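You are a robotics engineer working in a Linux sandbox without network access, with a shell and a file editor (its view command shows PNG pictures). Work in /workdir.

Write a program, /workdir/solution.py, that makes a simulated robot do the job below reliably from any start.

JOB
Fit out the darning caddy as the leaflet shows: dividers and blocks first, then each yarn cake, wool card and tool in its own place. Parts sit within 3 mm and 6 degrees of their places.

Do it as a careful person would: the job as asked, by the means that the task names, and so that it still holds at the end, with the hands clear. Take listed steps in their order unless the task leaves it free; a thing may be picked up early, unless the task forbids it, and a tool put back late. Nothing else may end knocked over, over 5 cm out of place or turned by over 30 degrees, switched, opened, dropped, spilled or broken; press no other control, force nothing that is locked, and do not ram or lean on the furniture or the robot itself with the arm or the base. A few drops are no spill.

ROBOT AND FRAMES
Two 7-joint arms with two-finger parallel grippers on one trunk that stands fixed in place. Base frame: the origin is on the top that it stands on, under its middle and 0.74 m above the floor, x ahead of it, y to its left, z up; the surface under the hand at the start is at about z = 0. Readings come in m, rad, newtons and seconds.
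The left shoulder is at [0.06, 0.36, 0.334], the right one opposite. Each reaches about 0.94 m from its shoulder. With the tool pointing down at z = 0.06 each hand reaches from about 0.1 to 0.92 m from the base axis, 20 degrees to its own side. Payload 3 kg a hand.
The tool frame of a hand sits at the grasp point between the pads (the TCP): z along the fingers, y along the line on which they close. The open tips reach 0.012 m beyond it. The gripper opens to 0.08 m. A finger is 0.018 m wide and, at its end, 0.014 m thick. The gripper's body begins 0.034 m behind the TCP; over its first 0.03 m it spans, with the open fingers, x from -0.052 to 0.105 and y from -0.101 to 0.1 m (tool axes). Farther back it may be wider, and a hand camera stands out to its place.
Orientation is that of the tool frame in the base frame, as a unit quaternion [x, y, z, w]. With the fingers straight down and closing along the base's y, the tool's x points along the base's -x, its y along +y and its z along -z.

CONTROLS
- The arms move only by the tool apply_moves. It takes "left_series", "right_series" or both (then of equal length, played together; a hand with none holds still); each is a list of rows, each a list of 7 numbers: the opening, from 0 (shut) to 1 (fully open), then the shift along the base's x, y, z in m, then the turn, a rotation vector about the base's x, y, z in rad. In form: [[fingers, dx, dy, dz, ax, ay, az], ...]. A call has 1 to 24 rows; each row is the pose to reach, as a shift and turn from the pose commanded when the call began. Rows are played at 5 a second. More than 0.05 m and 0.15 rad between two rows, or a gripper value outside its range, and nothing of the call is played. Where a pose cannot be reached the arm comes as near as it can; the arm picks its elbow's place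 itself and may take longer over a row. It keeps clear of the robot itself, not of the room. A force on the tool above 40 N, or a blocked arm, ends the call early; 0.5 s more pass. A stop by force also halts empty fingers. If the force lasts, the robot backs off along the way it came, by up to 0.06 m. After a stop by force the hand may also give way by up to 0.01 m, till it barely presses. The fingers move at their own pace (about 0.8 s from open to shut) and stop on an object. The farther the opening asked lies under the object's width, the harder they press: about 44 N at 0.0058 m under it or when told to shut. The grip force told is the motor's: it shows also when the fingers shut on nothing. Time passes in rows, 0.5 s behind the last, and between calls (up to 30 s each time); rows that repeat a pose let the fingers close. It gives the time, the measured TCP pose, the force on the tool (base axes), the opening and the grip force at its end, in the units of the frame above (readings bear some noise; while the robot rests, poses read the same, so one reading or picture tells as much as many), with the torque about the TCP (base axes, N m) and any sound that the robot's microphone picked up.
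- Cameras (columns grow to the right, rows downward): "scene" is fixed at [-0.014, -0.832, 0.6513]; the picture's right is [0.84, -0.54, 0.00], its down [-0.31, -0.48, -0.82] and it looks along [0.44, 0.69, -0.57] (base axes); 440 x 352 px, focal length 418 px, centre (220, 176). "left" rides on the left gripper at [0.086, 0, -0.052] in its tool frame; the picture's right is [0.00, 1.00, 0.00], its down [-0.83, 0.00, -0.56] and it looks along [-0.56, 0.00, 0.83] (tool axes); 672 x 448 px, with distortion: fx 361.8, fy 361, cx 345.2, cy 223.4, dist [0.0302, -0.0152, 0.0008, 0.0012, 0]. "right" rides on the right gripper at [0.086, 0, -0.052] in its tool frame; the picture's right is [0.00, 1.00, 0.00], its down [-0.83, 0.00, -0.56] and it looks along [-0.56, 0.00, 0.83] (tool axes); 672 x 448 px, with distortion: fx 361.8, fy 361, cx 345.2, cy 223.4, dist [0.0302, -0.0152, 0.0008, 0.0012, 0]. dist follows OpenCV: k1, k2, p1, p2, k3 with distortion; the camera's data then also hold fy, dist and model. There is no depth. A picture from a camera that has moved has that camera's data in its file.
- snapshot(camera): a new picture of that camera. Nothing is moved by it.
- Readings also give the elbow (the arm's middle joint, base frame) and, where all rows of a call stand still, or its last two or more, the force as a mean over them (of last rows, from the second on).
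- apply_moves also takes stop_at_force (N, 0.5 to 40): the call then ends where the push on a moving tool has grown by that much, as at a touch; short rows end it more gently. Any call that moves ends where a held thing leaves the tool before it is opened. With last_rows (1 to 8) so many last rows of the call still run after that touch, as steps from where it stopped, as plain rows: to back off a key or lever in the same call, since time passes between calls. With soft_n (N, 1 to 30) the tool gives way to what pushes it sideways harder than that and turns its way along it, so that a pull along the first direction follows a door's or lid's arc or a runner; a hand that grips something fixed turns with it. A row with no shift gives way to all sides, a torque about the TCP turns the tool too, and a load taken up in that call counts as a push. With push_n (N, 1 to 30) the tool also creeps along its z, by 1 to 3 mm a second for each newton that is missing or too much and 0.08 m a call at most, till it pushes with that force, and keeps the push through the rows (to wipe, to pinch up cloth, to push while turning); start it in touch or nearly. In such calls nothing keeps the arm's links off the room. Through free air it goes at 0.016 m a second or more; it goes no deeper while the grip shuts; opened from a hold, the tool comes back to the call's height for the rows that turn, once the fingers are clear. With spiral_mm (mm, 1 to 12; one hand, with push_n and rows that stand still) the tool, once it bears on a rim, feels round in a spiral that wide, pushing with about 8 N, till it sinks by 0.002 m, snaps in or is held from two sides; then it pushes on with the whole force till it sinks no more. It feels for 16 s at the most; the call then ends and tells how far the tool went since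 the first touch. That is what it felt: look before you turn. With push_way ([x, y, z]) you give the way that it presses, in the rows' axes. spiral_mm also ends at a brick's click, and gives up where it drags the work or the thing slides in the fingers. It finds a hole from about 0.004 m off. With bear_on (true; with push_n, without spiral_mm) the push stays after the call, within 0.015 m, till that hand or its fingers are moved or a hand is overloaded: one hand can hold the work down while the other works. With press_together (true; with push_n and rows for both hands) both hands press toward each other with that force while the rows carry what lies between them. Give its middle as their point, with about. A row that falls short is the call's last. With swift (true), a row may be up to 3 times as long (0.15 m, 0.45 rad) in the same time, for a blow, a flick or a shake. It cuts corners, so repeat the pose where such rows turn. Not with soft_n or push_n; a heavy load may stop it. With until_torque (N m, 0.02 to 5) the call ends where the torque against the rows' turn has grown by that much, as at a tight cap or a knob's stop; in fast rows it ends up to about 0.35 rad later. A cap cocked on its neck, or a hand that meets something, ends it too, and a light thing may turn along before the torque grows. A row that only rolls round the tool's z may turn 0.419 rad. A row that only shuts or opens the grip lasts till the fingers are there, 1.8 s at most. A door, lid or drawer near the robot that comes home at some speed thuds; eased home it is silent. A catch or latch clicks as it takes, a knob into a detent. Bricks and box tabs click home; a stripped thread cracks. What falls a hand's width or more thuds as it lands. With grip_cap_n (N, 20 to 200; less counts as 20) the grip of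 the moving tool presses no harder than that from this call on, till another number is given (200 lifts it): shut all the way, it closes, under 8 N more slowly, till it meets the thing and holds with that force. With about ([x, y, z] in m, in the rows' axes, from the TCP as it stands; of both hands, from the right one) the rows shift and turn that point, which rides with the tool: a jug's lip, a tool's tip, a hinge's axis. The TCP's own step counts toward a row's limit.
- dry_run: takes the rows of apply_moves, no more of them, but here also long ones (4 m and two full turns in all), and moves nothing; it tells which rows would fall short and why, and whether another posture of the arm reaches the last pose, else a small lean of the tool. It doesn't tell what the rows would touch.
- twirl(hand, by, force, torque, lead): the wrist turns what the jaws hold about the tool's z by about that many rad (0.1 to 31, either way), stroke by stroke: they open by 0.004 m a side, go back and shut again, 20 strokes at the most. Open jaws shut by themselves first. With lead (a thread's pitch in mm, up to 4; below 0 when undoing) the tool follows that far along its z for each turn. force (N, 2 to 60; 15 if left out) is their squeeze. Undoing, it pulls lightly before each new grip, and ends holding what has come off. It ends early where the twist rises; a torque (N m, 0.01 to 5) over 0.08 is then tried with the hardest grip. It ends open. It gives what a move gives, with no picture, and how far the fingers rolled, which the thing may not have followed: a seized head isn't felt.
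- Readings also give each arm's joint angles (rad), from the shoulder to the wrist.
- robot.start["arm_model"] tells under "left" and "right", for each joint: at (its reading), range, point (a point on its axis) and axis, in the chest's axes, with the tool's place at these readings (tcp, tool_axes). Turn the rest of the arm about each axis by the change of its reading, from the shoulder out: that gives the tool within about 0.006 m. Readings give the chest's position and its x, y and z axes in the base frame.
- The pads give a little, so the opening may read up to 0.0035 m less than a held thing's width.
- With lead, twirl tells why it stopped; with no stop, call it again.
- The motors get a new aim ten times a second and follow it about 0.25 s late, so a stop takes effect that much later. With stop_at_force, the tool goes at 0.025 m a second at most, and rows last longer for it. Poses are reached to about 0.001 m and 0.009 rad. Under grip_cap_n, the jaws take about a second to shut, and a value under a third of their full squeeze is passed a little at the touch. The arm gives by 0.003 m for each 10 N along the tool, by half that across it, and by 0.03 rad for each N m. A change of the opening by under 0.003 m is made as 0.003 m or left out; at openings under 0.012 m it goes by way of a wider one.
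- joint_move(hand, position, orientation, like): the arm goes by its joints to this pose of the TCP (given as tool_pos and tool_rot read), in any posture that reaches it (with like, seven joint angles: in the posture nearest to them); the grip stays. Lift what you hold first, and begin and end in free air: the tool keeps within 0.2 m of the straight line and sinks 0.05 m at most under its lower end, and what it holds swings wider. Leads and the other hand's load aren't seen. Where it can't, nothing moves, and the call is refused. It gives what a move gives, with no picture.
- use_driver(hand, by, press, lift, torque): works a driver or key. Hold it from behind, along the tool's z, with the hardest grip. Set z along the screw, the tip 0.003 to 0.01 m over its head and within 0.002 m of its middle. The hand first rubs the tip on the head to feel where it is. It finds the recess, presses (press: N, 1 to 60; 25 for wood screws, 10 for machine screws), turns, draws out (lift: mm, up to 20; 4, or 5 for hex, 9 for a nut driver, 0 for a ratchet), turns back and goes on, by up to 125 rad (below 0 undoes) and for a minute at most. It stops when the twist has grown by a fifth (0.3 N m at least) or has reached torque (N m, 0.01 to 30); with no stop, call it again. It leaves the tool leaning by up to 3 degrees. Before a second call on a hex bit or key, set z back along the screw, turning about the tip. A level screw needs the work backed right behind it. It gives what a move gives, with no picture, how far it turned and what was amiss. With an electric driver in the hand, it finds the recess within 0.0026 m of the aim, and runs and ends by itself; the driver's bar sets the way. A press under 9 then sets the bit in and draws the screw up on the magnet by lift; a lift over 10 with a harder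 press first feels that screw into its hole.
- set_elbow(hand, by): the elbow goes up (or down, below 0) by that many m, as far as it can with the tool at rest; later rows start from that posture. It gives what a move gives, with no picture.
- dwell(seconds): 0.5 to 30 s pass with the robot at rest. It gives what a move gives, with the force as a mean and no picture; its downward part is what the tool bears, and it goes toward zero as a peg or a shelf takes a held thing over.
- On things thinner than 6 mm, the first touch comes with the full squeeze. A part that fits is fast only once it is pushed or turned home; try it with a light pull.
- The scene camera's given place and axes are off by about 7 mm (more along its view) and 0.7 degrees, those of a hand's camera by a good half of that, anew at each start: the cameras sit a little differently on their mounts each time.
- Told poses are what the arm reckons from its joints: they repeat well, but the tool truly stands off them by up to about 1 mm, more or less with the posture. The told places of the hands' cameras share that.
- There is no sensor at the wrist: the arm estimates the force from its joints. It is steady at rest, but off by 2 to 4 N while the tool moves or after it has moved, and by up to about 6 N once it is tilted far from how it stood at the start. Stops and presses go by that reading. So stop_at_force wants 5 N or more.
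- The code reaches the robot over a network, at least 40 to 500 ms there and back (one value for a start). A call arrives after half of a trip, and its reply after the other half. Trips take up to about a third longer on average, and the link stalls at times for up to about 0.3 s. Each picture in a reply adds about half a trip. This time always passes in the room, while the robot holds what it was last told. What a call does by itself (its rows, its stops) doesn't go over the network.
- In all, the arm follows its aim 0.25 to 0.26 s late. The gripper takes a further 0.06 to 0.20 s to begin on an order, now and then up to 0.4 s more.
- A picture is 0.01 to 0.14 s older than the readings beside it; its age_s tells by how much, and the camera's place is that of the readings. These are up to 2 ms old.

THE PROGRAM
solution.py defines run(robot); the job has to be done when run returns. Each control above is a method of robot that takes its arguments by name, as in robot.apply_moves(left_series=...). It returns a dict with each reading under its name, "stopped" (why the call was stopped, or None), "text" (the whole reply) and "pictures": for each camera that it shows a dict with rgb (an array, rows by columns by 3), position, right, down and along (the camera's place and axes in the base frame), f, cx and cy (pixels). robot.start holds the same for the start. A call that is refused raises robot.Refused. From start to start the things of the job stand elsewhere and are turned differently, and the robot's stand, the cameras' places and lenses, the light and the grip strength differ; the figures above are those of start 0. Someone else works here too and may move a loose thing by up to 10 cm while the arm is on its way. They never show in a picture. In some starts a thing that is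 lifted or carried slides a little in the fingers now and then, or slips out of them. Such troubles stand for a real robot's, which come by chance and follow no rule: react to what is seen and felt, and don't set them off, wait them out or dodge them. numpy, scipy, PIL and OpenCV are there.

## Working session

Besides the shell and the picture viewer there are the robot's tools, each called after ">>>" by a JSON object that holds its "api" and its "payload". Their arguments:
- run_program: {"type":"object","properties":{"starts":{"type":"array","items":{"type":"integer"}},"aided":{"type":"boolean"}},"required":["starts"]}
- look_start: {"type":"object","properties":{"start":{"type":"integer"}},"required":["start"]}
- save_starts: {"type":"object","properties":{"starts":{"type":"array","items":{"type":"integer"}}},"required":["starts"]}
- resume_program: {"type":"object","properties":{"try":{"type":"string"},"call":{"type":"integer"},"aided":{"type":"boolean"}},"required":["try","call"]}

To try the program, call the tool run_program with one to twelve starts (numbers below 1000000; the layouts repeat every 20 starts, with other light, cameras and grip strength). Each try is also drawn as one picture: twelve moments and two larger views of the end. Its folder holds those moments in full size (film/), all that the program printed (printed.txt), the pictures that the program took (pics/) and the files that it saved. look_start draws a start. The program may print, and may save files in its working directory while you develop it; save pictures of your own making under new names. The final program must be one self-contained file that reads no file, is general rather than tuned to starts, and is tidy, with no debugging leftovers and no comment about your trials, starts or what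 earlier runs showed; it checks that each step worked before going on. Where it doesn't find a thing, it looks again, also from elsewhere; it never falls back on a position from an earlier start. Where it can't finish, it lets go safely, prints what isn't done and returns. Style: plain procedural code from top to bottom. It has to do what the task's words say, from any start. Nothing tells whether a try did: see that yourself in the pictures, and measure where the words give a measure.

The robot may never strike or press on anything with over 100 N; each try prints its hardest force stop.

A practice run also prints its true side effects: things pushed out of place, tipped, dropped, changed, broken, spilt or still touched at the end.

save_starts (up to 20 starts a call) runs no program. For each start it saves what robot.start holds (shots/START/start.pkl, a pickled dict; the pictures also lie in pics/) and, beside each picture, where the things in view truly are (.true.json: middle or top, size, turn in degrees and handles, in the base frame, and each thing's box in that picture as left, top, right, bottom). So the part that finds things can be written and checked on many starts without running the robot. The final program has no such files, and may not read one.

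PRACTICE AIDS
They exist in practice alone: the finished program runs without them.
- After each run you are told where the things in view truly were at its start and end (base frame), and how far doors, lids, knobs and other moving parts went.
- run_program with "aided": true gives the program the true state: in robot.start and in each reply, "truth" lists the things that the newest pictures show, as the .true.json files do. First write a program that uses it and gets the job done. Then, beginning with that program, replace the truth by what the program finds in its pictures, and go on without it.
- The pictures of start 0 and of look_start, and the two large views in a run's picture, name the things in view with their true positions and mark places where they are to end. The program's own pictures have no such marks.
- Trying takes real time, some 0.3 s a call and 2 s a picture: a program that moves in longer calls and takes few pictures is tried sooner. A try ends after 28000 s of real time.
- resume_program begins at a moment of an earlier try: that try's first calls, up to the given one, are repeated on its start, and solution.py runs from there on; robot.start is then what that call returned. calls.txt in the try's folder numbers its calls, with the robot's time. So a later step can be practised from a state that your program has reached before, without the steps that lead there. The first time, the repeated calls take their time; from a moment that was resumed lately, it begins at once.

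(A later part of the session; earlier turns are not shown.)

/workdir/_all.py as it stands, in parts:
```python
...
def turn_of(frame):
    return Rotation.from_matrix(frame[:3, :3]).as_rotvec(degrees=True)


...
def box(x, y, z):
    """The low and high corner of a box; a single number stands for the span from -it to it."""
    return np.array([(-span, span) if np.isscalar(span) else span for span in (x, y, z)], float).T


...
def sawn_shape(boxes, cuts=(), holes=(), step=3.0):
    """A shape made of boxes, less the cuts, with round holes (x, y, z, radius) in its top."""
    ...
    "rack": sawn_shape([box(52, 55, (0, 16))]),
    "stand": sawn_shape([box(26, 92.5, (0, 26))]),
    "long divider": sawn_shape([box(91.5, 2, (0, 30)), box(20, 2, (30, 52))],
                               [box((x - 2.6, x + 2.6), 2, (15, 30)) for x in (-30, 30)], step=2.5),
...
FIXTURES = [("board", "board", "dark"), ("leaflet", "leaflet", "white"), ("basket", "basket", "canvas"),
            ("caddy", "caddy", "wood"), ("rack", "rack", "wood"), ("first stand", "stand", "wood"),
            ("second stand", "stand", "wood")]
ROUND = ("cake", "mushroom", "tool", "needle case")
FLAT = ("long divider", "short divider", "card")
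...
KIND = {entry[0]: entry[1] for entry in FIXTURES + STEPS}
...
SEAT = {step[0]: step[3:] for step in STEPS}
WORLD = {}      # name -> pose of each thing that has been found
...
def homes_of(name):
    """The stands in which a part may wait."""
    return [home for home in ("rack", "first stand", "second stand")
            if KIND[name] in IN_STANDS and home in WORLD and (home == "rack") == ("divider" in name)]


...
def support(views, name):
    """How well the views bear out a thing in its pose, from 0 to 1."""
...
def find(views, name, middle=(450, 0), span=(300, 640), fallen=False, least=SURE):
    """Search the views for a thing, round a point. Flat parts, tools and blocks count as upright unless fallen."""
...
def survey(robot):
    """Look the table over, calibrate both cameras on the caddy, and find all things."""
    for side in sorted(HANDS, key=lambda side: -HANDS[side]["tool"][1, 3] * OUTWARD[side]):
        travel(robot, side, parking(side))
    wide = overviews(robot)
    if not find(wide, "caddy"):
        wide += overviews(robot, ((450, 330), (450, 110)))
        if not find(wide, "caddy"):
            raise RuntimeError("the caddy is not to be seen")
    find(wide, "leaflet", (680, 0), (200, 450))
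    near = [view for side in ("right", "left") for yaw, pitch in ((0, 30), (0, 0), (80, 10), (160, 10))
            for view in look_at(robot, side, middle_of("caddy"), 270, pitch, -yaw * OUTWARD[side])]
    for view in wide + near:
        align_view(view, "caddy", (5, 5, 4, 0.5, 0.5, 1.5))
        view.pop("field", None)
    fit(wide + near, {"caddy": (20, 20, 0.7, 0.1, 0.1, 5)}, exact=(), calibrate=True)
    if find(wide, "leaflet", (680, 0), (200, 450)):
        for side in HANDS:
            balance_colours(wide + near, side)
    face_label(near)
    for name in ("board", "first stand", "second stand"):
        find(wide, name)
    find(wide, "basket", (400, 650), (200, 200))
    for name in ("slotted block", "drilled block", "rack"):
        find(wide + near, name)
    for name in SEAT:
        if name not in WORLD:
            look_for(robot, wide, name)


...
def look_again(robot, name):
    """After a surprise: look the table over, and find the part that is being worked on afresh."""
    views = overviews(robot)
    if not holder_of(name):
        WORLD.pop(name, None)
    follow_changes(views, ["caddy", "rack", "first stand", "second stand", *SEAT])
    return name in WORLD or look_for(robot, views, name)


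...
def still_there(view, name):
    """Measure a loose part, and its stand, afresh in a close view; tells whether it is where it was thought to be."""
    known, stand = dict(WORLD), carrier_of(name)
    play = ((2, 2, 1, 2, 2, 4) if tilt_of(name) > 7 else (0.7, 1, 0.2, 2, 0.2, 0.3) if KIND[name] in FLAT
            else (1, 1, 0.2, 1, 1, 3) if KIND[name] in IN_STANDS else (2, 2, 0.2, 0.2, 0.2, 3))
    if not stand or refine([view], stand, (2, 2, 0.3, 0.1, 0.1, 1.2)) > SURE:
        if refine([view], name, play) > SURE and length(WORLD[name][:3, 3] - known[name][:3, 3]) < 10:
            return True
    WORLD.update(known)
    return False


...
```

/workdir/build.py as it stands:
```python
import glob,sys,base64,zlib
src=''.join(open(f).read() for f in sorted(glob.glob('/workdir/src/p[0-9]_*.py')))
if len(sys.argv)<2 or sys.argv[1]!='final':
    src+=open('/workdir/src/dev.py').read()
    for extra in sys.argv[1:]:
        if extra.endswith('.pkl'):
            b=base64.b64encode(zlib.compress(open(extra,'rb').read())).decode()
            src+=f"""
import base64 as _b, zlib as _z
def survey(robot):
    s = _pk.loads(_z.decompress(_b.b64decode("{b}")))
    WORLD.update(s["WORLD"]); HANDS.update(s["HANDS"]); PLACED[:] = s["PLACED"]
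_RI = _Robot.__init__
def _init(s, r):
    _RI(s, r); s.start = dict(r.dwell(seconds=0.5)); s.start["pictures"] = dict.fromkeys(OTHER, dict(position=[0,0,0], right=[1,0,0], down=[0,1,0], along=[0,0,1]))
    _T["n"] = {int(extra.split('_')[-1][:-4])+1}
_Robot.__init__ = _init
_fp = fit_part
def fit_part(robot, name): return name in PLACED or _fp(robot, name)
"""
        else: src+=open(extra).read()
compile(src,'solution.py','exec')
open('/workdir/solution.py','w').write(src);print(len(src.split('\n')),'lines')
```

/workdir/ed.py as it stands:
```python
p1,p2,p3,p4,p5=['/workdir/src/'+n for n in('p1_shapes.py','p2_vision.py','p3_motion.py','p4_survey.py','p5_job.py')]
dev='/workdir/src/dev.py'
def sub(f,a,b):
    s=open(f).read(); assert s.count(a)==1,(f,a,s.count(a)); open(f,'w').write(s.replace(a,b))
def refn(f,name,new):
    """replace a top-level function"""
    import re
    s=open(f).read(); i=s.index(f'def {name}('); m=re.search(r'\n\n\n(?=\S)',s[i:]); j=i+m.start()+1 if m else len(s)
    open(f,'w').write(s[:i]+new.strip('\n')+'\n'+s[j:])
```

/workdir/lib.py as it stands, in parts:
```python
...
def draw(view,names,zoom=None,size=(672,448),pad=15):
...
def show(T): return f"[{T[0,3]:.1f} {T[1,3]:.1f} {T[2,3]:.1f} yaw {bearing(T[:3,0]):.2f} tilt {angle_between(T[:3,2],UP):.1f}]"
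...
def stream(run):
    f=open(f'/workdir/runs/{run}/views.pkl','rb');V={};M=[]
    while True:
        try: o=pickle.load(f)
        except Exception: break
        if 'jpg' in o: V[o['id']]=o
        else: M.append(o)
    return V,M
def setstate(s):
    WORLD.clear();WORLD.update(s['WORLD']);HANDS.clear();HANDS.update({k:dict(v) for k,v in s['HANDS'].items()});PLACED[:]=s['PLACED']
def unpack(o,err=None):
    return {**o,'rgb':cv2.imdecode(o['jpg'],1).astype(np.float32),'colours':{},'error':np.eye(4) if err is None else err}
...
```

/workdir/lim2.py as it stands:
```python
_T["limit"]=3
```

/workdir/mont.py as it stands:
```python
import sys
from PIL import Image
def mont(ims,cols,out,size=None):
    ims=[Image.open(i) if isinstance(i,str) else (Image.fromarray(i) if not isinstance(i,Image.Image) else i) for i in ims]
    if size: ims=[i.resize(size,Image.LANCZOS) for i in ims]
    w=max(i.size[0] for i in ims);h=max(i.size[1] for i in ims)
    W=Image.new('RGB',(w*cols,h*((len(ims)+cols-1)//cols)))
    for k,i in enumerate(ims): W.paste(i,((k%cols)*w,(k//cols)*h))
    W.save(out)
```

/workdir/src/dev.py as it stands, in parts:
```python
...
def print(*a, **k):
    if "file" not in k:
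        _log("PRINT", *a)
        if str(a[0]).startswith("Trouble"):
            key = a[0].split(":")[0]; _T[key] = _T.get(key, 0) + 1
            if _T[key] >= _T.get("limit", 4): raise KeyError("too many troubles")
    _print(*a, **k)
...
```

```bash
cd /workdir && grep -n "stand\"" src/p*.py | cut -c1-170 && python3 - <<'EOF'
from ed import *
sub(p1,'''    "stand": sawn_shape([box(26, 92.5, (0, 26))]),
''','''    "card stand": sawn_shape([box(26, 95, (0, 26))]),
    "tool stand": sawn_shape([box(26, 90, (0, 26))]),
''')
sub(p1,'''("first stand", "stand", "wood"),
            ("second stand", "stand", "wood")]''','''("card stand", "card stand", "wood"),
            ("tool stand", "tool stand", "wood")]
STANDS = ("rack", "card stand", "tool stand")''')
sub(p1,'''for home in ("rack", "first stand", "second stand")''','''for home in STANDS''')
sub(p4,'''("board", "first stand", "second stand")''','''("board", "card stand", "tool stand")''')
sub(p4,'''["caddy", "rack", "first stand", "second stand", *SEAT]''','''["caddy", *STANDS, *SEAT]''')
sub(p5,'''(0.7, 1, 0.2, 2, 0.2, 0.3) if KIND[name] in FLAT''','''(0.7, 1.5, 0.2, 3.5, 0.2, 0.3) if KIND[name] in FLAT''')
EOF
cat > t6.py <<'EOF'
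from lib import *
for run in ('018_start32','018_start45','018_start57','018_start48','018_start23','018_start34'):
    V,M=stream(run); m=next(m for m in M if m['tag']=='survey'); setstate(m)
    vs=[unpack(V[i],m['errors'][i]) for i in sorted(m['errors'])][:6]
    old={k:WORLD.pop(k) for k in list(WORLD) if k not in ('board','leaflet','caddy')}
    find(vs,'card stand'); find(vs,'tool stand')
    print(run,show(WORLD['card stand']),round(support(vs,'card stand'),2),show(old['green card']),'|',show(WORLD['tool stand']),round(support(vs,'tool stand'),2),show(old['latch hook']))
EOF
python3 t6.py
```

```text
src/p1_shapes.py:215:    "stand": sawn_shape([box(26, 92.5, (0, 26))]),
src/p1_shapes.py:256:            ("caddy", "caddy", "wood"), ("rack", "rack", "wood"), ("first stand", "stand", "wood"),
src/p1_shapes.py:257:            ("second stand", "stand", "wood")]
src/p1_shapes.py:281:    return [home for home in ("rack", "first stand", "second stand")
src/p4_survey.py:113:    for name in ("board", "first stand", "second stand"):
src/p4_survey.py:163:    follow_changes(views, ["caddy", "rack", "first stand", "second stand", *SEAT])
018_start32 [474.4 -235.5 8.5 yaw -0.01 tilt 0.1] 0.93 [474.1 -236.1 12.8 yaw 89.92 tilt 2.2] | [344.6 -220.9 9.0 yaw 0.04 tilt 0.0] 0.96 [345.0 -243.1 13.0 yaw -0.17 tilt 0.3]
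018_start45 [425.7 -284.7 8.7 yaw 0.09 tilt 0.0] 0.93 [424.4 -285.0 12.9 yaw -89.65 tilt 1.4] | [294.9 -270.4 9.5 yaw 0.11 tilt 0.1] 0.85 [295.6 -292.5 13.1 yaw -0.23 tilt 0.3]
018_start57 [425.2 -134.6 8.3 yaw -0.00 tilt 0.0] 0.93 [425.1 -134.0 12.8 yaw 89.41 tilt 2.6] | [295.3 -119.5 9.7 yaw -0.10 tilt 0.0] 0.93 [295.5 -141.5 13.3 yaw 0.03 tilt 0.3]
018_start48 [475.3 -183.9 8.4 yaw 0.08 tilt 0.0] 0.93 [474.6 -183.9 12.8 yaw -89.51 tilt 1.7] | [345.2 -169.4 9.5 yaw 0.07 tilt 0.0] 0.95 [345.8 -192.0 13.2 yaw -0.34 tilt 0.7]
018_start23 [474.9 -185.4 8.3 yaw 0.00 tilt 0.1] 0.93 [475.0 -185.4 12.9 yaw -90.09 tilt 2.4] | [345.0 -170.5 10.0 yaw 0.12 tilt 0.1] 0.95 [345.6 -192.5 13.3 yaw 0.39 tilt 0.5]
018_start34 [425.0 -235.1 8.7 yaw 0.03 tilt 0.1] 0.94 [424.2 -235.7 13.2 yaw 90.32 tilt 2.2] | [294.2 -220.6 9.9 yaw -0.03 tilt 0.1] 0.89 [295.3 -241.7 13.5 yaw 0.20 tilt 0.9]
```

```bash
cd /workdir && python3 build.py lim2.py
```

```text
1831 lines
```

>>> {"api": "run_program", "payload": {"starts": [43,54,40,21,22,35,36,38,39]}}

```text
start 43: the program ran to its end; ended at 686 s after 418 calls; force stops 0; side effects: none; picture: runs/021_start43/film.png
truly, at the start (base frame, m): long divider middle [0.378, 0.36, 0.039], turned -90.0 degrees; short divider middle [0.34, 0.36, 0.038], turned -90.0 degrees; short divider middle [0.302, 0.36, 0.038], turned -90.0 degrees; yarn cake middle [0.555, 0.321, 0.033], turned 92.0 degrees; yarn cake middle [0.551, 0.444, 0.033], turned 167.0 degrees; yarn cake middle [0.473, 0.22, 0.033], turned 91.0 degrees; slotted block middle [0.511, 0.102, 0.031], turned 164.0 degrees; drilled block middle [0.489, 0.012, 0.031], turned 21.0 degrees; small darning mushroom middle [0.642, -0.204, 0.017], turned 68.0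 degrees; darning wool card middle [0.474, -0.251, 0.044], turned -90.0 degrees; darning wool card middle [0.474, -0.119, 0.044], turned -90.0 degrees; darning wool card middle [0.474, -0.185, 0.044], turned -90.0 degrees; short loom pick middle [0.345, -0.236, 0.058], turned -90.0 degrees; short crochet hook middle [0.345, -0.104, 0.058], turned -90.0 degrees; latch hook middle [0.345, -0.192, 0.058], turned -90.0 degrees; needle case middle [0.345, -0.148, 0.05], turned -90.0 degrees
truly, at the end (base frame, m): long divider middle [0.355, 0.071, 0.043], turned -90.0 degrees; short divider middle [0.355, 0.1, 0.042], turned -180.0 degrees; short divider middle [0.355, 0.041, 0.042], turned 0.0 degrees; yarn cake middle [0.387, 0.13, 0.041], turned 3.0 degrees; yarn cake middle [0.387, 0.07, 0.041], turned -170.0 degrees; yarn cake middle [0.386, 0.01, 0.041], turned 113.0 degrees; slotted block middle [0.324, 0.131, 0.039], turned -90.0 degrees; drilled block middle [0.323, 0.01, 0.039], turned -90.0 degrees; small darning mushroom middle [0.642, -0.204, 0.017], turned 68.0 degrees; darning wool card middle [0.474, -0.251, 0.044], turned -90.0 degrees; darning wool card middle [0.474, -0.119, 0.044], turned -90.0 degrees; darning wool card middle [0.474, -0.185, 0.044], turned -90.0 degrees; short loom pick middle [0.345, -0.236, 0.058], turned -90.0 degrees; short crochet hook middle [0.345, -0.104, 0.058], turned -90.0 degrees; latch hook middle [0.345, -0.192, 0.058], turned -90.0 degrees; needle case middle [0.345, -0.148, 0.05], turned -90.0 degrees
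Trouble with the mushroom: neither hand can take the mushroom as it lies.
Trouble with the mushroom: neither hand can take the mushroom as it lies.
ble with the {name}: {error}.")
    ~~~~~^^^^^^^^^^^^^^^^^^^^^^^^^^^^^^^^^^^^^^
  File "solution.py", line 1821, in print
    if _T[key] >= _T.get("limit", 4): raise KeyError("too many troubles")
                                      ^^^^^^^^^^^^^^^^^^^^^^^^^^^^^^^^^^^
KeyError: 'too many troubles'

start 54: the program ran to its end; ended at 936 s after 482 calls; force stops 0; side effects: dc mushroom is still touched; picture: runs/021_start54/film.png
truly, at the start (base frame, m): long divider middle [0.328, 0.31, 0.039], turned -90.0 degrees; short divider middle [0.29, 0.31, 0.038], turned -90.0 degrees; short divider middle [0.252, 0.31, 0.038], turned -90.0 degrees; yarn cake middle [0.56, 0.344, 0.024], turned -93.0 degrees; yarn cake middle [0.417, 0.415, 0.033], turned -54.0 degrees; yarn cake middle [0.445, 0.212, 0.033], turned 158.0 degrees; slotted block middle [0.467, 0.088, 0.031], turned 25.0 degrees; drilled block middle [0.436, -0.005, 0.031], turned 12.0 degrees; small darning mushroom middle [0.365, -0.454, 0.044], turned -50.0 degrees; darning wool card middle [0.424, -0.301, 0.044], turned -90.0 degrees; darning wool card middle [0.424, -0.169, 0.044], turned -90.0 degrees; darning wool card middle [0.424, -0.235, 0.044], turned -90.0 degrees; short loom pick middle [0.295, -0.286, 0.058], turned -90.0 degrees; short crochet hook middle [0.295, -0.154, 0.058], turned -90.0 degrees; latch hook middle [0.295, -0.242, 0.058], turned -90.0 degrees; needle case middle [0.295, -0.198, 0.05], turned -90.0 degrees
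truly, at the end (base frame, m): long divider middle [0.305, 0.02, 0.043], turned -90.0 degrees; short divider middle [0.305, 0.05, 0.042], turned -180.0 degrees; short divider middle [0.305, -0.01, 0.042], turned 180.0 degrees; yarn cake middle [0.337, 0.08, 0.041], turned -176.0 degrees; yarn cake middle [0.337, 0.02, 0.041], turned 172.0 degrees; yarn cake middle [0.337, -0.04, 0.041], turned -172.0 degrees; slotted block middle [0.273, 0.08, 0.039], turned 90.0 degrees; drilled block middle [0.273, -0.04, 0.039], turned -90.0 degrees; small darning mushroom middle [0.365, -0.454, 0.044], turned -50.0 degrees; darning wool card middle [0.424, -0.301, 0.044], turned -90.0 degrees; darning wool card middle [0.424, -0.169, 0.044], turned -90.0 degrees; darning wool card middle [0.424, -0.235, 0.044], turned -90.0 degrees; short loom pick middle [0.295, -0.286, 0.058], turned -90.0 degrees; short crochet hook middle [0.295, -0.154, 0.058], turned -90.0 degrees; latch hook middle [0.295, -0.242, 0.058], turned -90.0 degrees; needle case middle [0.295, -0.198, 0.05], turned -90.0 degrees
Trouble with the mushroom: the fingers met something on their way to the mushroom.
Trouble with the mushroom: the fingers met something on their way to the mushroom.
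ble with the {name}: {error}.")
    ~~~~~^^^^^^^^^^^^^^^^^^^^^^^^^^^^^^^^^^^^^^
  File "solution.py", line 1821, in print
    if _T[key] >= _T.get("limit", 4): raise KeyError("too many troubles")
                                      ^^^^^^^^^^^^^^^^^^^^^^^^^^^^^^^^^^^
KeyError: 'too many troubles'

start 40: the program ran to its end; ended at 1077 s after 693 calls; force stops 0; side effects: none; picture: runs/021_start40/film.png
truly, at the start (base frame, m): long divider middle [0.378, 0.21, 0.039], turned -90.0 degrees; short divider middle [0.34, 0.21, 0.038], turned -90.0 degrees; short divider middle [0.302, 0.21, 0.038], turned -90.0 degrees; yarn cake middle [0.524, 0.213, 0.033], turned 123.0 degrees; yarn cake middle [0.533, 0.333, 0.033], turned 70.0 degrees; yarn cake middle [0.509, 0.042, 0.033], turned -94.0 degrees; slotted block middle [0.5, -0.03, 0.031], turned -90.0 degrees; drilled block middle [0.505, -0.155, 0.031], turned -134.0 degrees; small darning mushroom middle [0.372, -0.526, 0.051], turned 39.0 degrees; darning wool card middle [0.474, -0.401, 0.044], turned -90.0 degrees; darning wool card middle [0.474, -0.269, 0.044], turned -90.0 degrees; darning wool card middle [0.474, -0.335, 0.044], turned -90.0 degrees; short loom pick middle [0.345, -0.386, 0.058], turned -90.0 degrees; short crochet hook middle [0.345, -0.254, 0.058], turned -90.0 degrees; latch hook middle [0.345, -0.342, 0.058], turned -90.0 degrees; needle case middle [0.345, -0.298, 0.05], turned -90.0 degrees
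truly, at the end (base frame, m): long divider middle [0.355, -0.08, 0.043], turned -90.0 degrees; short divider middle [0.355, -0.109, 0.042], turned -180.0 degrees; short divider middle [0.355, -0.05, 0.042], turned 180.0 degrees; yarn cake middle [0.387, -0.02, 0.041], turned 49.0 degrees; yarn cake middle [0.387, -0.08, 0.041], turned -49.0 degrees; yarn cake middle [0.386, -0.14, 0.041], turned -29.0 degrees; slotted block middle [0.322, -0.019, 0.039], turned -90.0 degrees; drilled block middle [0.323, -0.139, 0.039], turned -90.0 degrees; small darning mushroom middle [0.323, -0.079, 0.059], turned 33.0 degrees; darning wool card middle [0.302, -0.019, 0.072], turned -90.0 degrees; darning wool card middle [0.323, -0.018, 0.072], turned -90.0 degrees; darning wool card middle [0.34, -0.018, 0.072], turned -90.0 degrees; short loom pick middle [0.337, -0.152, 0.08], turned -90.0 degrees; short crochet hook middle [0.31, -0.125, 0.08], turned -90.0 degrees; latch hook middle [0.309, -0.151, 0.08], turned -90.0 degrees; needle case middle [0.337, -0.125, 0.072], turned -90.0 degrees
Trouble with the pink card: the pink card is not where it was.
All parts are in their places.

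start 21: the program ran to its end; ended at 395 s after 215 calls; force stops 0; side effects: none; picture: runs/021_start21/film.png
truly, at the start (base frame, m): long divider middle [0.328, 0.26, 0.039], turned -90.0 degrees; short divider middle [0.29, 0.26, 0.038], turned -90.0 degrees; short divider middle [0.252, 0.26, 0.038], turned -90.0 degrees; yarn cake middle [0.433, 0.214, 0.033], turned 90.0 degrees; yarn cake middle [0.425, 0.15, 0.033], turned -90.0 degrees; slotted block middle [0.445, 0.063, 0.031], turned 41.0 degrees; drilled block middle [0.454, -0.123, 0.031], turned -171.0 degrees; small darning mushroom middle [0.393, -0.427, 0.051], turned 132.0 degrees; darning wool card middle [0.423, -0.351, 0.044], turned -90.0 degrees; darning wool card middle [0.423, -0.219, 0.044], turned -90.0 degrees; darning wool card middle [0.423, -0.285, 0.044], turned -90.0 degrees; short loom pick middle [0.295, -0.336, 0.058], turned -90.0 degrees; short crochet hook middle [0.295, -0.204, 0.058], turned -90.0 degrees; latch hook middle [0.295, -0.292, 0.058], turned -90.0 degrees; needle case middle [0.295, -0.248, 0.05], turned -90.0 degrees; caddy leaflet middle [0.631, -0.029, 0.133], turned -89.0 degrees
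truly, at the end (base frame, m): long divider middle [0.305, -0.03, 0.043], turned -90.0 degrees; short divider middle [0.305, 0.0, 0.042], turned -180.0 degrees; short divider middle [0.273, 0.261, 0.027], turned -65.0 degrees; yarn cake middle [0.433, 0.214, 0.033], turned 90.0 degrees; yarn cake middle [0.38, 0.375, 0.033], turned -131.0 degrees; yarn cake middle [0.425, 0.15, 0.033], turned -90.0 degrees; slotted block middle [0.445, 0.063, 0.031], turned 41.0 degrees; drilled block middle [0.454, -0.123, 0.031], turned -171.0 degrees; small darning mushroom middle [0.393, -0.427, 0.051], turned 132.0 degrees; darning wool card middle [0.423, -0.351, 0.044], turned -90.0 degrees; darning wool card middle [0.423, -0.219, 0.044], turned -90.0 degrees; darning wool card middle [0.423, -0.285, 0.044], turned -90.0 degrees; short loom pick middle [0.295, -0.336, 0.058], turned -90.0 degrees; short crochet hook middle [0.295, -0.204, 0.058], turned -90.0 degrees; latch hook middle [0.295, -0.292, 0.058], turned -90.0 degrees; needle case middle [0.295, -0.248, 0.05], turned -90.0 degrees
Trouble with the right short divider: the right short divider slipped out of the fingers.
Trouble with the right short divider: the fingers did not close on the right short divider.
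ble with the {name}: {error}.")
    ~~~~~^^^^^^^^^^^^^^^^^^^^^^^^^^^^^^^^^^^^^^
  File "solution.py", line 1821, in print
    if _T[key] >= _T.get("limit", 4): raise KeyError("too many troubles")
                                      ^^^^^^^^^^^^^^^^^^^^^^^^^^^^^^^^^^^
KeyError: 'too many troubles'

start 22: the program ran to its end; ended at 1148 s after 727 calls; force stops 0; side effects: none; picture: runs/021_start22/film.png
truly, at the start (base frame, m): long divider middle [0.328, 0.26, 0.039], turned -90.0 degrees; short divider middle [0.29, 0.26, 0.038], turned -90.0 degrees; short divider middle [0.252, 0.26, 0.038], turned -90.0 degrees; yarn cake middle [0.484, 0.305, 0.033], turned 158.0 degrees; yarn cake middle [0.49, 0.381, 0.033], turned -18.0 degrees; yarn cake middle [0.41, 0.143, 0.033], turned -112.0 degrees; slotted block middle [0.422, 0.056, 0.031], turned -83.0 degrees; drilled block middle [0.452, -0.127, 0.031], turned -144.0 degrees; small darning mushroom middle [0.382, -0.438, 0.051], turned 100.0 degrees; darning wool card middle [0.423, -0.351, 0.044], turned -90.0 degrees; darning wool card middle [0.423, -0.219, 0.044], turned -90.0 degrees; darning wool card middle [0.423, -0.285, 0.044], turned -90.0 degrees; short loom pick middle [0.295, -0.336, 0.058], turned -90.0 degrees; short crochet hook middle [0.295, -0.204, 0.058], turned -90.0 degrees; latch hook middle [0.295, -0.292, 0.058], turned -90.0 degrees; needle case middle [0.295, -0.248, 0.05], turned -90.0 degrees
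truly, at the end (base frame, m): long divider middle [0.305, -0.03, 0.043], turned -90.0 degrees; short divider middle [0.304, 0.0, 0.042], turned 180.0 degrees; short divider middle [0.305, -0.06, 0.042], turned 0.0 degrees; yarn cake middle [0.337, 0.029, 0.041], turned 68.0 degrees; yarn cake middle [0.337, -0.03, 0.041], turned -138.0 degrees; yarn cake middle [0.337, -0.089, 0.041], turned -75.0 degrees; slotted block middle [0.272, 0.031, 0.039], turned -90.0 degrees; drilled block middle [0.272, -0.09, 0.039], turned -90.0 degrees; small darning mushroom middle [0.273, -0.03, 0.059], turned 101.0 degrees; darning wool card middle [0.253, 0.03, 0.072], turned -90.0 degrees; darning wool card middle [0.271, 0.031, 0.072], turned -90.0 degrees; darning wool card middle [0.293, 0.031, 0.072], turned -90.0 degrees; short loom pick middle [0.287, -0.103, 0.08], turned -90.0 degrees; short crochet hook middle [0.258, -0.077, 0.08], turned -91.0 degrees; latch hook middle [0.258, -0.103, 0.08], turned -90.0 degrees; needle case middle [0.287, -0.077, 0.072], turned -90.0 degrees
Trouble with the mushroom: the mushroom is not where it was.
All parts are in their places.

start 35: the program ran to its end; ended at 1117 s after 643 calls; force stops 0; side effects: dc cross1 is still touched; picture: runs/021_start35/film.png
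truly, at the start (base frame, m): long divider middle [0.378, 0.26, 0.039], turned -90.0 degrees; short divider middle [0.34, 0.26, 0.038], turned -90.0 degrees; short divider middle [0.302, 0.26, 0.038], turned -90.0 degrees; yarn cake middle [0.545, 0.353, 0.033], turned -23.0 degrees; yarn cake middle [0.479, 0.235, 0.033], turned -23.0 degrees; yarn cake middle [0.446, 0.123, 0.033], turned -161.0 degrees; slotted block middle [0.506, -0.004, 0.031], turned 81.0 degrees; drilled block middle [0.5, -0.08, 0.031], turned -90.0 degrees; small darning mushroom middle [0.48, -0.434, 0.051], turned -154.0 degrees; darning wool card middle [0.473, -0.351, 0.044], turned -90.0 degrees; darning wool card middle [0.473, -0.219, 0.044], turned -90.0 degrees; darning wool card middle [0.473, -0.285, 0.044], turned -90.0 degrees; short loom pick middle [0.345, -0.336, 0.058], turned -90.0 degrees; short crochet hook middle [0.345, -0.204, 0.058], turned -90.0 degrees; latch hook middle [0.345, -0.292, 0.058], turned -90.0 degrees; needle case middle [0.345, -0.248, 0.05], turned -90.0 degrees
truly, at the end (base frame, m): long divider middle [0.355, -0.035, 0.043], turned -90.0 degrees; short divider middle [0.35, -0.008, 0.078], turned 0.0 degrees; yarn cake middle [0.545, 0.353, 0.033], turned -23.0 degrees; yarn cake middle [0.479, 0.235, 0.033], turned -23.0 degrees; yarn cake middle [0.446, 0.123, 0.033], turned -161.0 degrees; slotted block middle [0.506, -0.004, 0.031], turned 81.0 degrees; drilled block middle [0.5, -0.08, 0.031], turned -90.0 degrees; small darning mushroom middle [0.48, -0.434, 0.051], turned -154.0 degrees; darning wool card middle [0.474, -0.351, 0.044], turned -90.0 degrees; darning wool card middle [0.474, -0.219, 0.044], turned -90.0 degrees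; darning wool card middle [0.474, -0.285, 0.044], turned -90.0 degrees; short loom pick middle [0.345, -0.336, 0.058], turned -90.0 degrees; short crochet hook middle [0.345, -0.204, 0.058], turned -90.0 degrees; latch hook middle [0.345, -0.292, 0.058], turned -90.0 degrees; needle case middle [0.345, -0.248, 0.05], turned -90.0 degrees; darning caddy middle [0.355, -0.034, 0.028], turned -90.0 degrees
Trouble with the long divider: the long divider does not go into its place.
Trouble with the left short divider: the left short divider is not where it was.
Trouble with the left short divider: the left short divider does not go into its place.
ble with the {name}: {error}.")
    ~~~~~^^^^^^^^^^^^^^^^^^^^^^^^^^^^^^^^^^^^^^
  File "solution.py", line 1821, in print
    if _T[key] >= _T.get("limit", 4): raise KeyError("too many troubles")
                                      ^^^^^^^^^^^^^^^^^^^^^^^^^^^^^^^^^^^
KeyError: 'too many troubles'

start 36: the program ran to its end; ended at 1062 s after 660 calls; force stops 0; side effects: none; picture: runs/021_start36/film.png
truly, at the start (base frame, m): long divider middle [0.378, 0.31, 0.039], turned -90.0 degrees; short divider middle [0.34, 0.31, 0.038], turned -90.0 degrees; short divider middle [0.302, 0.31, 0.038], turned -90.0 degrees; yarn cake middle [0.559, 0.323, 0.033], turned 80.0 degrees; yarn cake middle [0.506, 0.41, 0.033], turned -132.0 degrees; yarn cake middle [0.421, 0.166, 0.033], turned 116.0 degrees; slotted block middle [0.502, 0.228, 0.031], turned 170.0 degrees; drilled block middle [0.508, -0.082, 0.031], turned 25.0 degrees; small darning mushroom middle [0.384, -0.426, 0.051], turned 1.0 degrees; darning wool card middle [0.473, -0.301, 0.044], turned -90.0 degrees; darning wool card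 middle [0.473, -0.169, 0.044], turned -90.0 degrees; darning wool card middle [0.473, -0.235, 0.044], turned -90.0 degrees; short loom pick middle [0.345, -0.286, 0.058], turned -90.0 degrees; short crochet hook middle [0.345, -0.154, 0.058], turned -90.0 degrees; latch hook middle [0.345, -0.242, 0.058], turned -90.0 degrees; needle case middle [0.345, -0.198, 0.05], turned -90.0 degrees
truly, at the end (base frame, m): long divider middle [0.355, 0.02, 0.043], turned -90.0 degrees; short divider middle [0.354, 0.05, 0.042], turned 180.0 degrees; short divider middle [0.355, -0.01, 0.042], turned 180.0 degrees; yarn cake middle [0.387, 0.08, 0.041], turned -9.0 degrees; yarn cake middle [0.387, 0.02, 0.041], turned -102.0 degrees; yarn cake middle [0.386, -0.039, 0.041], turned 146.0 degrees; slotted block middle [0.323, 0.08, 0.039], turned 91.0 degrees; drilled block middle [0.322, -0.039, 0.039], turned -90.0 degrees; small darning mushroom middle [0.323, 0.02, 0.059], turned -179.0 degrees; darning wool card middle [0.305, 0.08, 0.072], turned -89.0 degrees; darning wool card middle [0.325, 0.081, 0.072], turned -89.0 degrees; darning wool card middle [0.344, 0.08, 0.072], turned -89.0 degrees; short loom pick middle [0.336, -0.052, 0.08], turned -90.0 degrees; short crochet hook middle [0.309, -0.026, 0.08], turned -89.0 degrees; latch hook middle [0.309, -0.052, 0.08], turned -91.0 degrees; needle case middle [0.337, -0.027, 0.072], turned -90.0 degrees
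All parts are in their places.

start 38: the program ran to its end; ended at 1112 s after 712 calls; force stops 0; side effects: none; picture: runs/021_start38/film.png
truly, at the start (base frame, m): long divider middle [0.378, 0.21, 0.039], turned -90.0 degrees; short divider middle [0.34, 0.21, 0.038], turned -90.0 degrees; short divider middle [0.302, 0.21, 0.038], turned -90.0 degrees; yarn cake middle [0.521, 0.243, 0.033], turned 129.0 degrees; yarn cake middle [0.454, 0.36, 0.033], turned -91.0 degrees; yarn cake middle [0.5, 0.112, 0.033], turned -173.0 degrees; slotted block middle [0.535, 0.011, 0.031], turned 180.0 degrees; drilled block middle [0.504, -0.16, 0.031], turned -178.0 degrees; small darning mushroom middle [0.442, -0.523, 0.051], turned -135.0 degrees; darning wool card middle [0.473, -0.401, 0.044], turned -90.0 degrees; darning wool card middle [0.473, -0.269, 0.044], turned -90.0 degrees; darning wool card middle [0.473, -0.335, 0.044], turned -90.0 degrees; short loom pick middle [0.345, -0.386, 0.058], turned -90.0 degrees; short crochet hook middle [0.345, -0.254, 0.058], turned -90.0 degrees; latch hook middle [0.345, -0.342, 0.058], turned -90.0 degrees; needle case middle [0.345, -0.298, 0.05], turned -90.0 degrees
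truly, at the end (base frame, m): long divider middle [0.354, -0.08, 0.043], turned -91.0 degrees; short divider middle [0.354, -0.11, 0.042], turned 179.0 degrees; short divider middle [0.355, -0.051, 0.042], turned 179.0 degrees; yarn cake middle [0.387, -0.021, 0.041], turned 48.0 degrees; yarn cake middle [0.386, -0.081, 0.041], turned 163.0 degrees; yarn cake middle [0.385, -0.141, 0.041], turned -119.0 degrees; slotted block middle [0.323, -0.02, 0.039], turned -91.0 degrees; drilled block middle [0.322, -0.139, 0.039], turned -91.0 degrees; small darning mushroom middle [0.321, -0.082, 0.059], turned 15.0 degrees; darning wool card middle [0.303, -0.019, 0.072], turned 89.0 degrees; darning wool card middle [0.325, -0.019, 0.072], turned -91.0 degrees; darning wool card middle [0.344, -0.02, 0.072], turned -91.0 degrees; short loom pick middle [0.335, -0.153, 0.08], turned -90.0 degrees; short crochet hook middle [0.308, -0.126, 0.08], turned -90.0 degrees; latch hook middle [0.307, -0.152, 0.08], turned -90.0 degrees; needle case middle [0.335, -0.127, 0.072], turned -90.0 degrees
All parts are in their places.

start 39: the program ran to its end; ended at 712 s after 446 calls; force stops 0; side effects: dc long is still touched; picture: runs/021_start39/film.png
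truly, at the start (base frame, m): long divider middle [0.328, 0.26, 0.039], turned -90.0 degrees; yarn cake middle [0.416, 0.309, 0.033], turned 119.0 degrees; yarn cake middle [0.455, 0.41, 0.033], turned 119.0 degrees; yarn cake middle [0.449, 0.116, 0.033], turned 135.0 degrees; slotted block middle [0.438, 0.028, 0.031], turned -70.0 degrees; drilled block middle [0.476, -0.136, 0.031], turned -88.0 degrees; small darning mushroom middle [0.385, -0.479, 0.051], turned 36.0 degrees; darning wool card middle [0.423, -0.351, 0.044], turned -90.0 degrees; darning wool card middle [0.423, -0.219, 0.044], turned -90.0 degrees; darning wool card middle [0.423, -0.285, 0.044], turned -90.0 degrees; short loom pick middle [0.295, -0.336, 0.058], turned -90.0 degrees; short crochet hook middle [0.295, -0.204, 0.058], turned -90.0 degrees; latch hook middle [0.295, -0.292, 0.058], turned -90.0 degrees; needle case middle [0.295, -0.248, 0.05], turned -90.0 degrees; caddy leaflet middle [0.625, -0.03, 0.133], turned -90.0 degrees; card stand middle [0.425, -0.285, 0.021], turned -90.0 degrees
truly, at the end (base frame, m): long divider middle [0.303, -0.036, 0.081], turned -89.0 degrees; short divider middle [0.293, 0.261, 0.038], turned -91.0 degrees; short divider middle [0.255, 0.261, 0.038], turned -91.0 degrees; yarn cake middle [0.416, 0.309, 0.033], turned 119.0 degrees; yarn cake middle [0.455, 0.41, 0.033], turned 119.0 degrees; yarn cake middle [0.449, 0.116, 0.033], turned 135.0 degrees; slotted block middle [0.438, 0.028, 0.031], turned -70.0 degrees; drilled block middle [0.476, -0.136, 0.031], turned -87.0 degrees; small darning mushroom middle [0.385, -0.479, 0.051], turned 36.0 degrees; darning wool card middle [0.424, -0.351, 0.044], turned -90.0 degrees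; darning wool card middle [0.424, -0.219, 0.044], turned -90.0 degrees; darning wool card middle [0.424, -0.285, 0.044], turned -90.0 degrees; short loom pick middle [0.295, -0.336, 0.058], turned -90.0 degrees; short crochet hook middle [0.295, -0.204, 0.058], turned -90.0 degrees; latch hook middle [0.295, -0.292, 0.058], turned -90.0 degrees; needle case middle [0.295, -0.248, 0.05], turned -90.0 degrees
Trouble with the long divider: the long divider does not go into its place.
Trouble with the long divider: the long divider does not go into its place.
ble with the {name}: {error}.")
    ~~~~~^^^^^^^^^^^^^^^^^^^^^^^^^^^^^^^^^^^^^^
  File "solution.py", line 1821, in print
    if _T[key] >= _T.get("limit", 4): raise KeyError("too many troubles")
                                      ^^^^^^^^^^^^^^^^^^^^^^^^^^^^^^^^^^^
KeyError: 'too many troubles'
```

```bash
cd /workdir && python3 tr.py 021_start35 021_start39 021_start21
```

```text
== 021_start35
   find basket True [366.4 548.3 -0.0 yaw 0.1 tilt 0.0] 0.35 v 0 6
   find latch hook False   v 0 6
   find latch hook False   v 14 2
   find latch hook False   v 16 2
   find latch hook True [575.3 -213.8 16.0 yaw 101.7 tilt 91.7] 0.34 v 0 6
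   find crochet hook False   v 0 6
   find crochet hook False   v 18 2
   find crochet hook False   v 20 2
   find crochet hook False   v 0 6
   find crochet hook False   v 22 8
   find crochet hook False   v 22 8
   find loom pick False   v 0 6
   find loom pick False   v 30 2
   find loom pick False   v 32 2
   find loom pick False   v 0 6
   find loom pick False   v 34 8
   find needle case True [335.8 -252.3 13.0 yaw 0.1 tilt 1.2] 0.34 v 0 6
159 long divider | L c1.5 51/2.0 34/0.7 32/1.1 33/1.5 33/1.0 26/1.1 W 13/1.9 W 14/3.2 43/6.0 32/0.8 33/0.9 34/1.6 33/0.5 27/0.5 W 15/2.0 W 15/2.4 42/4.0 32/0.9 33/0.7 34/0.8 32/0.5 27/0.4 W 16/3.3 W 16/2.6 
   !294 the long divider does not go into its place.
   G[5.9,0.1,-0.2][0.3,-6.8,0.2]s0.75 52/5.7 26/3.0 32/1.2 34/0.8 33/0.8 27/0.7 W 20/1.7 W 10/0.3 G[6.0,0.1,8.0][-0.5,-6.5,-0.1]s0.76 50/5.1 33/0.8 33/0.7 24/4.5 34/0.8 36/0.9 W 36/0.7 W 35/0.8 G[1.0,-0.1,-9.2][0.5,-0.9,0.0]s0.70 33/0.4 42/4.3 24/4.4 42/5.0 24/4.5 36/5.4 W 29/4.9 W 28/5.4 -2/1.2
431 left short divider | R c2.2 STILL?0.27 
   !438 the left short divider is not where it was.
   <left short divider True [302.8 258.3 12.9 yaw 90.2 tilt 0.3] 0.78> R c2.4 54/4.1 34/0.1 33/0.5 W 33/0.7 W 33/1.0 38/0.9 33/0.9 33/0.4 32/0.8 W 32/0.8 W 32/0.9 37/1.4 33/0.4 33/1.1 W 32/1.3 W 31/2.1 
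   !545 the left short divider does not go into its place.
   53/1.1 33/1.4 33/0.3 33/0.8 W 31/1.8 W 29/2.5 40/4.0 33/1.0 33/0.3 31/2.1 W 30/3.7 W 30/3.9 39/2.7 34/0.8 33/0.2 31/1.8 W 30/3.1 W 30/3.8 
   !643 the left short divider does not go into its place.
   643 1117s END cpu 81.520599626
== 021_start39
   find latch hook False   v 0 6
   find latch hook False   v 14 2
   find latch hook True [290.0 -297.3 12.9 yaw 0.5 tilt 0.5] 0.27 v 16 2
   find crochet hook False   v 0 6
   find crochet hook False   v 18 2
   find crochet hook False   v 20 2
   find crochet hook False   v 0 6
   find crochet hook False   v 22 8
   find crochet hook False   v 22 8
   find loom pick True [291.1 -338.9 13.0 yaw -0.5 tilt 0.2] 0.26 v 0 6
119 long divider | R c1.8 G[-4.0,1.3,4.2][-0.0,0.1,-0.6]s0.74 55/5.9 34/0.8 33/0.6 33/0.7 33/0.9 27/1.6 W 27/2.8 W 27/2.6 40/3.5 34/1.7 33/1.2 33/1.1 33/0.9 28/0.8 W 28/1.3 W 27/2.2 41/2.2 34/0.7 33/0.7 34/0.6 29/1.1 W 27/1.8 W 27/2.0 
   !232 the long divider does not go into its place.
   50/2.7 34/1.3 33/0.9 33/0.3 28/1.0 W 28/1.5 W 27/1.6 41/2.3 34/0.8 33/0.6 29/0.9 W 27/1.7 W 27/1.6 41/2.3 34/0.9 33/0.7 34/0.5 29/1.2 W 27/2.0 W 26/2.6 
   !338 the long divider does not go into its place.
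   G[-2.2,-0.7,2.5][-0.3,4.3,0.9]s0.69 54/3.6 33/1.4 33/0.6 27/0.9 W 20/1.8 W 20/2.2 41/1.3 33/0.5 28/0.3 W 19/1.9 W 19/3.1 40/1.5 32/0.7 33/1.1 34/0.5 33/0.6 26/0.7 W 19/0.5 W 18/1.0 
   !446 the long divider does not go into its place.
   446 712s END cpu 60.511151068
== 021_start21
141 right short divider | R c1.8 
   [153 stopped in row 6 (right hand): the held thing left the tool; the commanded pose is now the measured one]
   
   !153 the right short divider slipped out of the fingers.
   <right short divider True [332.2 258.6 13.1 yaw 87.0 tilt 0.5] 0.53> R c2.2 STILL?0.26 
   !186 the fingers did not close on the right short divider.
   <right short divider True [331.2 255.2 13.1 yaw 86.8 tilt 1.3] 0.51> R c2.5 STILL?0.07 
   !215 the right short divider is not where it was.
   215 395s END cpu 43.164375718
```

```bash
cd /workdir && grep -h " fix " runs/021_*/trace.txt runs/018_*/trace.txt; ls -d runs/021_* runs/018_* | tr '\n' ' '; head -14 runs/021_start35/trace.txt | cut -c1-150; head -12 runs/021_start39/trace.txt | cut -c1-150; cat > t7.py <<'EOF'
from lib import *
run=sys.argv[1]
V,M=stream(run); m=next(m for m in M if m['tag']=='survey'); setstate(m)
out=[]
for i in map(int,sys.argv[2:]):
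    v=unpack(V[i],m['errors'].get(i)); out.append(draw(v,list(WORLD),['caddy'],size=(450,330),pad=30))
    print(i,v['side'],v['error'][:3,3],turn_of(v['error']),round(support([v],'caddy'),2))
mont(out,3,'v/a.png',(450,330))
EOF
python3 t7.py 021_start35 2 5 6 8 10 12
```

```text
[58 102s] fix [[2.35, 1.93, 4.68, 0.17, -0.28, 0.08], [2.58, 2.81, -1.23, -0.22, -0.25, 0.15]] [304.8 -30.7 9.4 yaw 0.1 tilt 0.1]
[58 96s] fix [[-0.05, -1.55, -0.93, 0.0, 0.19, -0.06], [1.07, 0.78, 5.91, -0.12, -0.24, 0.09]] [304.3 -29.2 9.0 yaw -0.1 tilt 0.1]
[159 328s] fix [[3.6, 0.99, -4.11, 0.36, 0.65, 0.17], [7.46, 4.47, 5.21, 0.9, -1.36, -0.41]] [356.1 -31.0 8.4 yaw 0.2 tilt 0.1]
[57 98s] fix [[-3.44, -0.69, -4.05, 0.2, 0.12, 0.18], [1.4, 0.38, 1.56, -0.01, -0.01, -0.53]] [355.1 20.2 8.2 yaw -0.1 tilt 0.1]
[58 96s] fix [[-0.4, 1.18, 7.12, -0.04, 0.51, 0.1], [-1.33, -0.39, 4.64, -0.09, 0.16, 0.71]] [354.3 -80.2 8.9 yaw -0.1 tilt 0.0]
[119 238s] fix [[-0.72, -2.47, -0.67, -0.09, -0.08, 0.71], [3.98, -2.73, -4.15, -1.37, -0.86, 0.39]] [305.5 -29.4 9.0 yaw -0.1 tilt 0.0]
[58 96s] fix [[-0.56, -1.13, -2.52, 0.44, -0.35, 0.08], [0.42, 1.76, -0.85, -0.12, -0.01, -0.02]] [354.2 -79.2 8.1 yaw -0.1 tilt 0.1]
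[57 96s] fix [[0.86, 0.29, -6.49, -0.59, 0.05, 0.27], [4.13, 0.41, 9.34, -0.25, -0.06, -0.41]] [355.0 70.9 9.8 yaw -0.0 tilt 0.1]
[57 111s] fix [[1.25, -5.22, -5.99, 0.32, 0.07, 0.07], [-0.31, 0.67, -1.25, -0.42, -0.23, 0.52]] [303.8 20.4 8.3 yaw -0.0 tilt 0.1]
[57 103s] fix [[-1.52, -1.54, 0.79, 0.04, -0.21, 0.14], [-0.26, -0.96, 9.56, -0.3, 0.39, 0.15]] [355.0 69.6 9.3 yaw 0.0 tilt 0.0]
[58 101s] fix [[4.53, 5.35, -8.28, -0.07, -0.33, -0.6], [-0.47, 4.99, -1.41, -0.49, -0.15, -0.14]] [354.8 19.6 7.8 yaw -0.0 tilt 0.1]
[57 98s] fix [[1.52, 1.13, 2.95, -0.01, -0.38, 0.54], [1.42, 3.46, 3.53, 0.18, -0.15, 0.03]] [304.8 20.4 11.2 yaw -0.0 tilt 0.0]
[58 107s] fix [[0.71, 1.9, -6.91, 0.03, -0.41, 0.3], [0.85, -3.72, -2.24, -0.21, -0.17, 0.07]] [305.2 -30.1 8.4 yaw 0.1 tilt 0.1]
[58 100s] fix [[1.26, 4.58, -6.57, -0.56, 0.07, 0.51], [5.24, 1.24, 10.22, -0.25, -0.16, -0.32]] [355.0 71.0 9.2 yaw 0.2 tilt 0.0]
[58 115s] fix [[3.43, -2.4, -0.31, 0.31, 0.28, -0.09], [1.59, 2.08, -0.72, 0.18, -0.15, 0.27]] [305.6 120.7 8.6 yaw -0.0 tilt 0.1]
runs/018_start23 runs/018_start32 runs/018_start34 runs/018_start45 runs/018_start48 runs/018_start57 runs/021_start21 runs/021_start22 runs/021_start35 runs/021_start36 runs/021_start38 runs/021_start39 runs/021_start40 runs/021_start43 runs/021_start54 [22 48s]   find caddy True [359.2 -37.8 8.6 yaw 0.1 tilt 0.1] 0.62 v 0 6
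[22 48s]   find leaflet True [580.7 -128.8 1.7 yaw 0.2 tilt 55.0] 0.45 v 0 6
[57 111s]   find leaflet True [572.9 -134.1 1.7 yaw 1.1 tilt 55.0] 0.45 v 0 6
[57 111s]   find board True [385.1 -30.8 -0.5 yaw -0.1 tilt 0.2] 0.38 v 0 6
[57 111s]   find card stand True [465.7 -289.5 9.0 yaw 0.5 tilt 0.0] 0.67 v 0 6
[57 111s]   find tool stand True [334.2 -271.4 9.1 yaw 0.2 tilt 0.1] 0.71 v 0 6
[57 111s]   find basket True [366.4 548.3 -0.0 yaw 0.1 tilt 0.0] 0.35 v 0 6
[57 111s]   find slotted block True [506.6 -4.6 8.9 yaw -8.9 tilt 0.1] 0.69 v 0 14
[57 111s]   find drilled block True [500.9 -80.6 8.9 yaw 0.1 tilt 0.0] 0.65 v 0 14
[57 111s]   find rack True [340.5 259.1 8.4 yaw 0.1 tilt 0.1] 0.66 v 0 14
[57 111s]   find long divider True [378.3 259.0 12.7 yaw -89.6 tilt 0.4] 0.84 v 0 6
[57 111s]   find left short divider True [302.4 258.6 12.9 yaw 90.1 tilt 0.3] 0.78 v 0 6
[57 111s]   find right short divider True [340.3 258.6 12.9 yaw 90.1 tilt 0.5] 0.75 v 0 6
[57 111s]   find teal cake True [479.4 234.7 9.0 yaw 2.8 tilt 0.0] 0.67 v 0 6
[22 46s]   find caddy True [310.0 -30.0 8.8 yaw 0.6 tilt 0.0] 0.53 v 0 6
[22 46s]   find leaflet True [522.8 -35.7 1.7 yaw -0.1 tilt 55.0] 0.39 v 0 6
[57 106s]   find leaflet True [530.2 -39.2 1.7 yaw -0.1 tilt 55.0] 0.54 v 0 6
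[57 106s]   find board True [334.2 -30.5 0.0 yaw -0.0 tilt 0.0] 0.58 v 0 6
[57 106s]   find card stand True [424.8 -286.5 9.0 yaw -0.4 tilt 0.0] 0.68 v 0 6
[57 106s]   find tool stand True [294.3 -269.3 9.5 yaw -0.3 tilt 0.0] 0.48 v 0 6
[57 106s]   find basket True [323.9 583.7 -0.0 yaw 0.1 tilt 0.0] 0.38 v 0 6
[57 106s]   find slotted block True [438.6 28.2 9.1 yaw 20.0 tilt 0.0] 0.70 v 0 14
[57 106s]   find drilled block True [476.3 -135.8 9.1 yaw 2.0 tilt 0.0] 0.61 v 0 14
[57 106s]   find rack True [290.6 260.3 9.5 yaw -0.1 tilt 0.1] 0.60 v 0 14
[57 106s]   find long divider True [328.3 260.1 12.9 yaw -90.0 tilt 0.2] 0.82 v 0 6
[57 106s]   find left short divider True [290.8 260.5 13.0 yaw 90.2 tilt 0.1] 0.83 v 0 6
2 left [0. 0. 0.] [0. 0. 0.] 0.95
5 right [0. 0. 0.] [0. 0. 0.] 0.44
6 right [0. 0. 0.] [0. 0. 0.] 0.33
8 right [0. 0. 0.] [0. 0. 0.] 0.62
10 left [0. 0. 0.] [0. 0. 0.] 0.94
12 left [0.29 0.11 0.12] [-0.02  0.04 -0.01] 0.88
```

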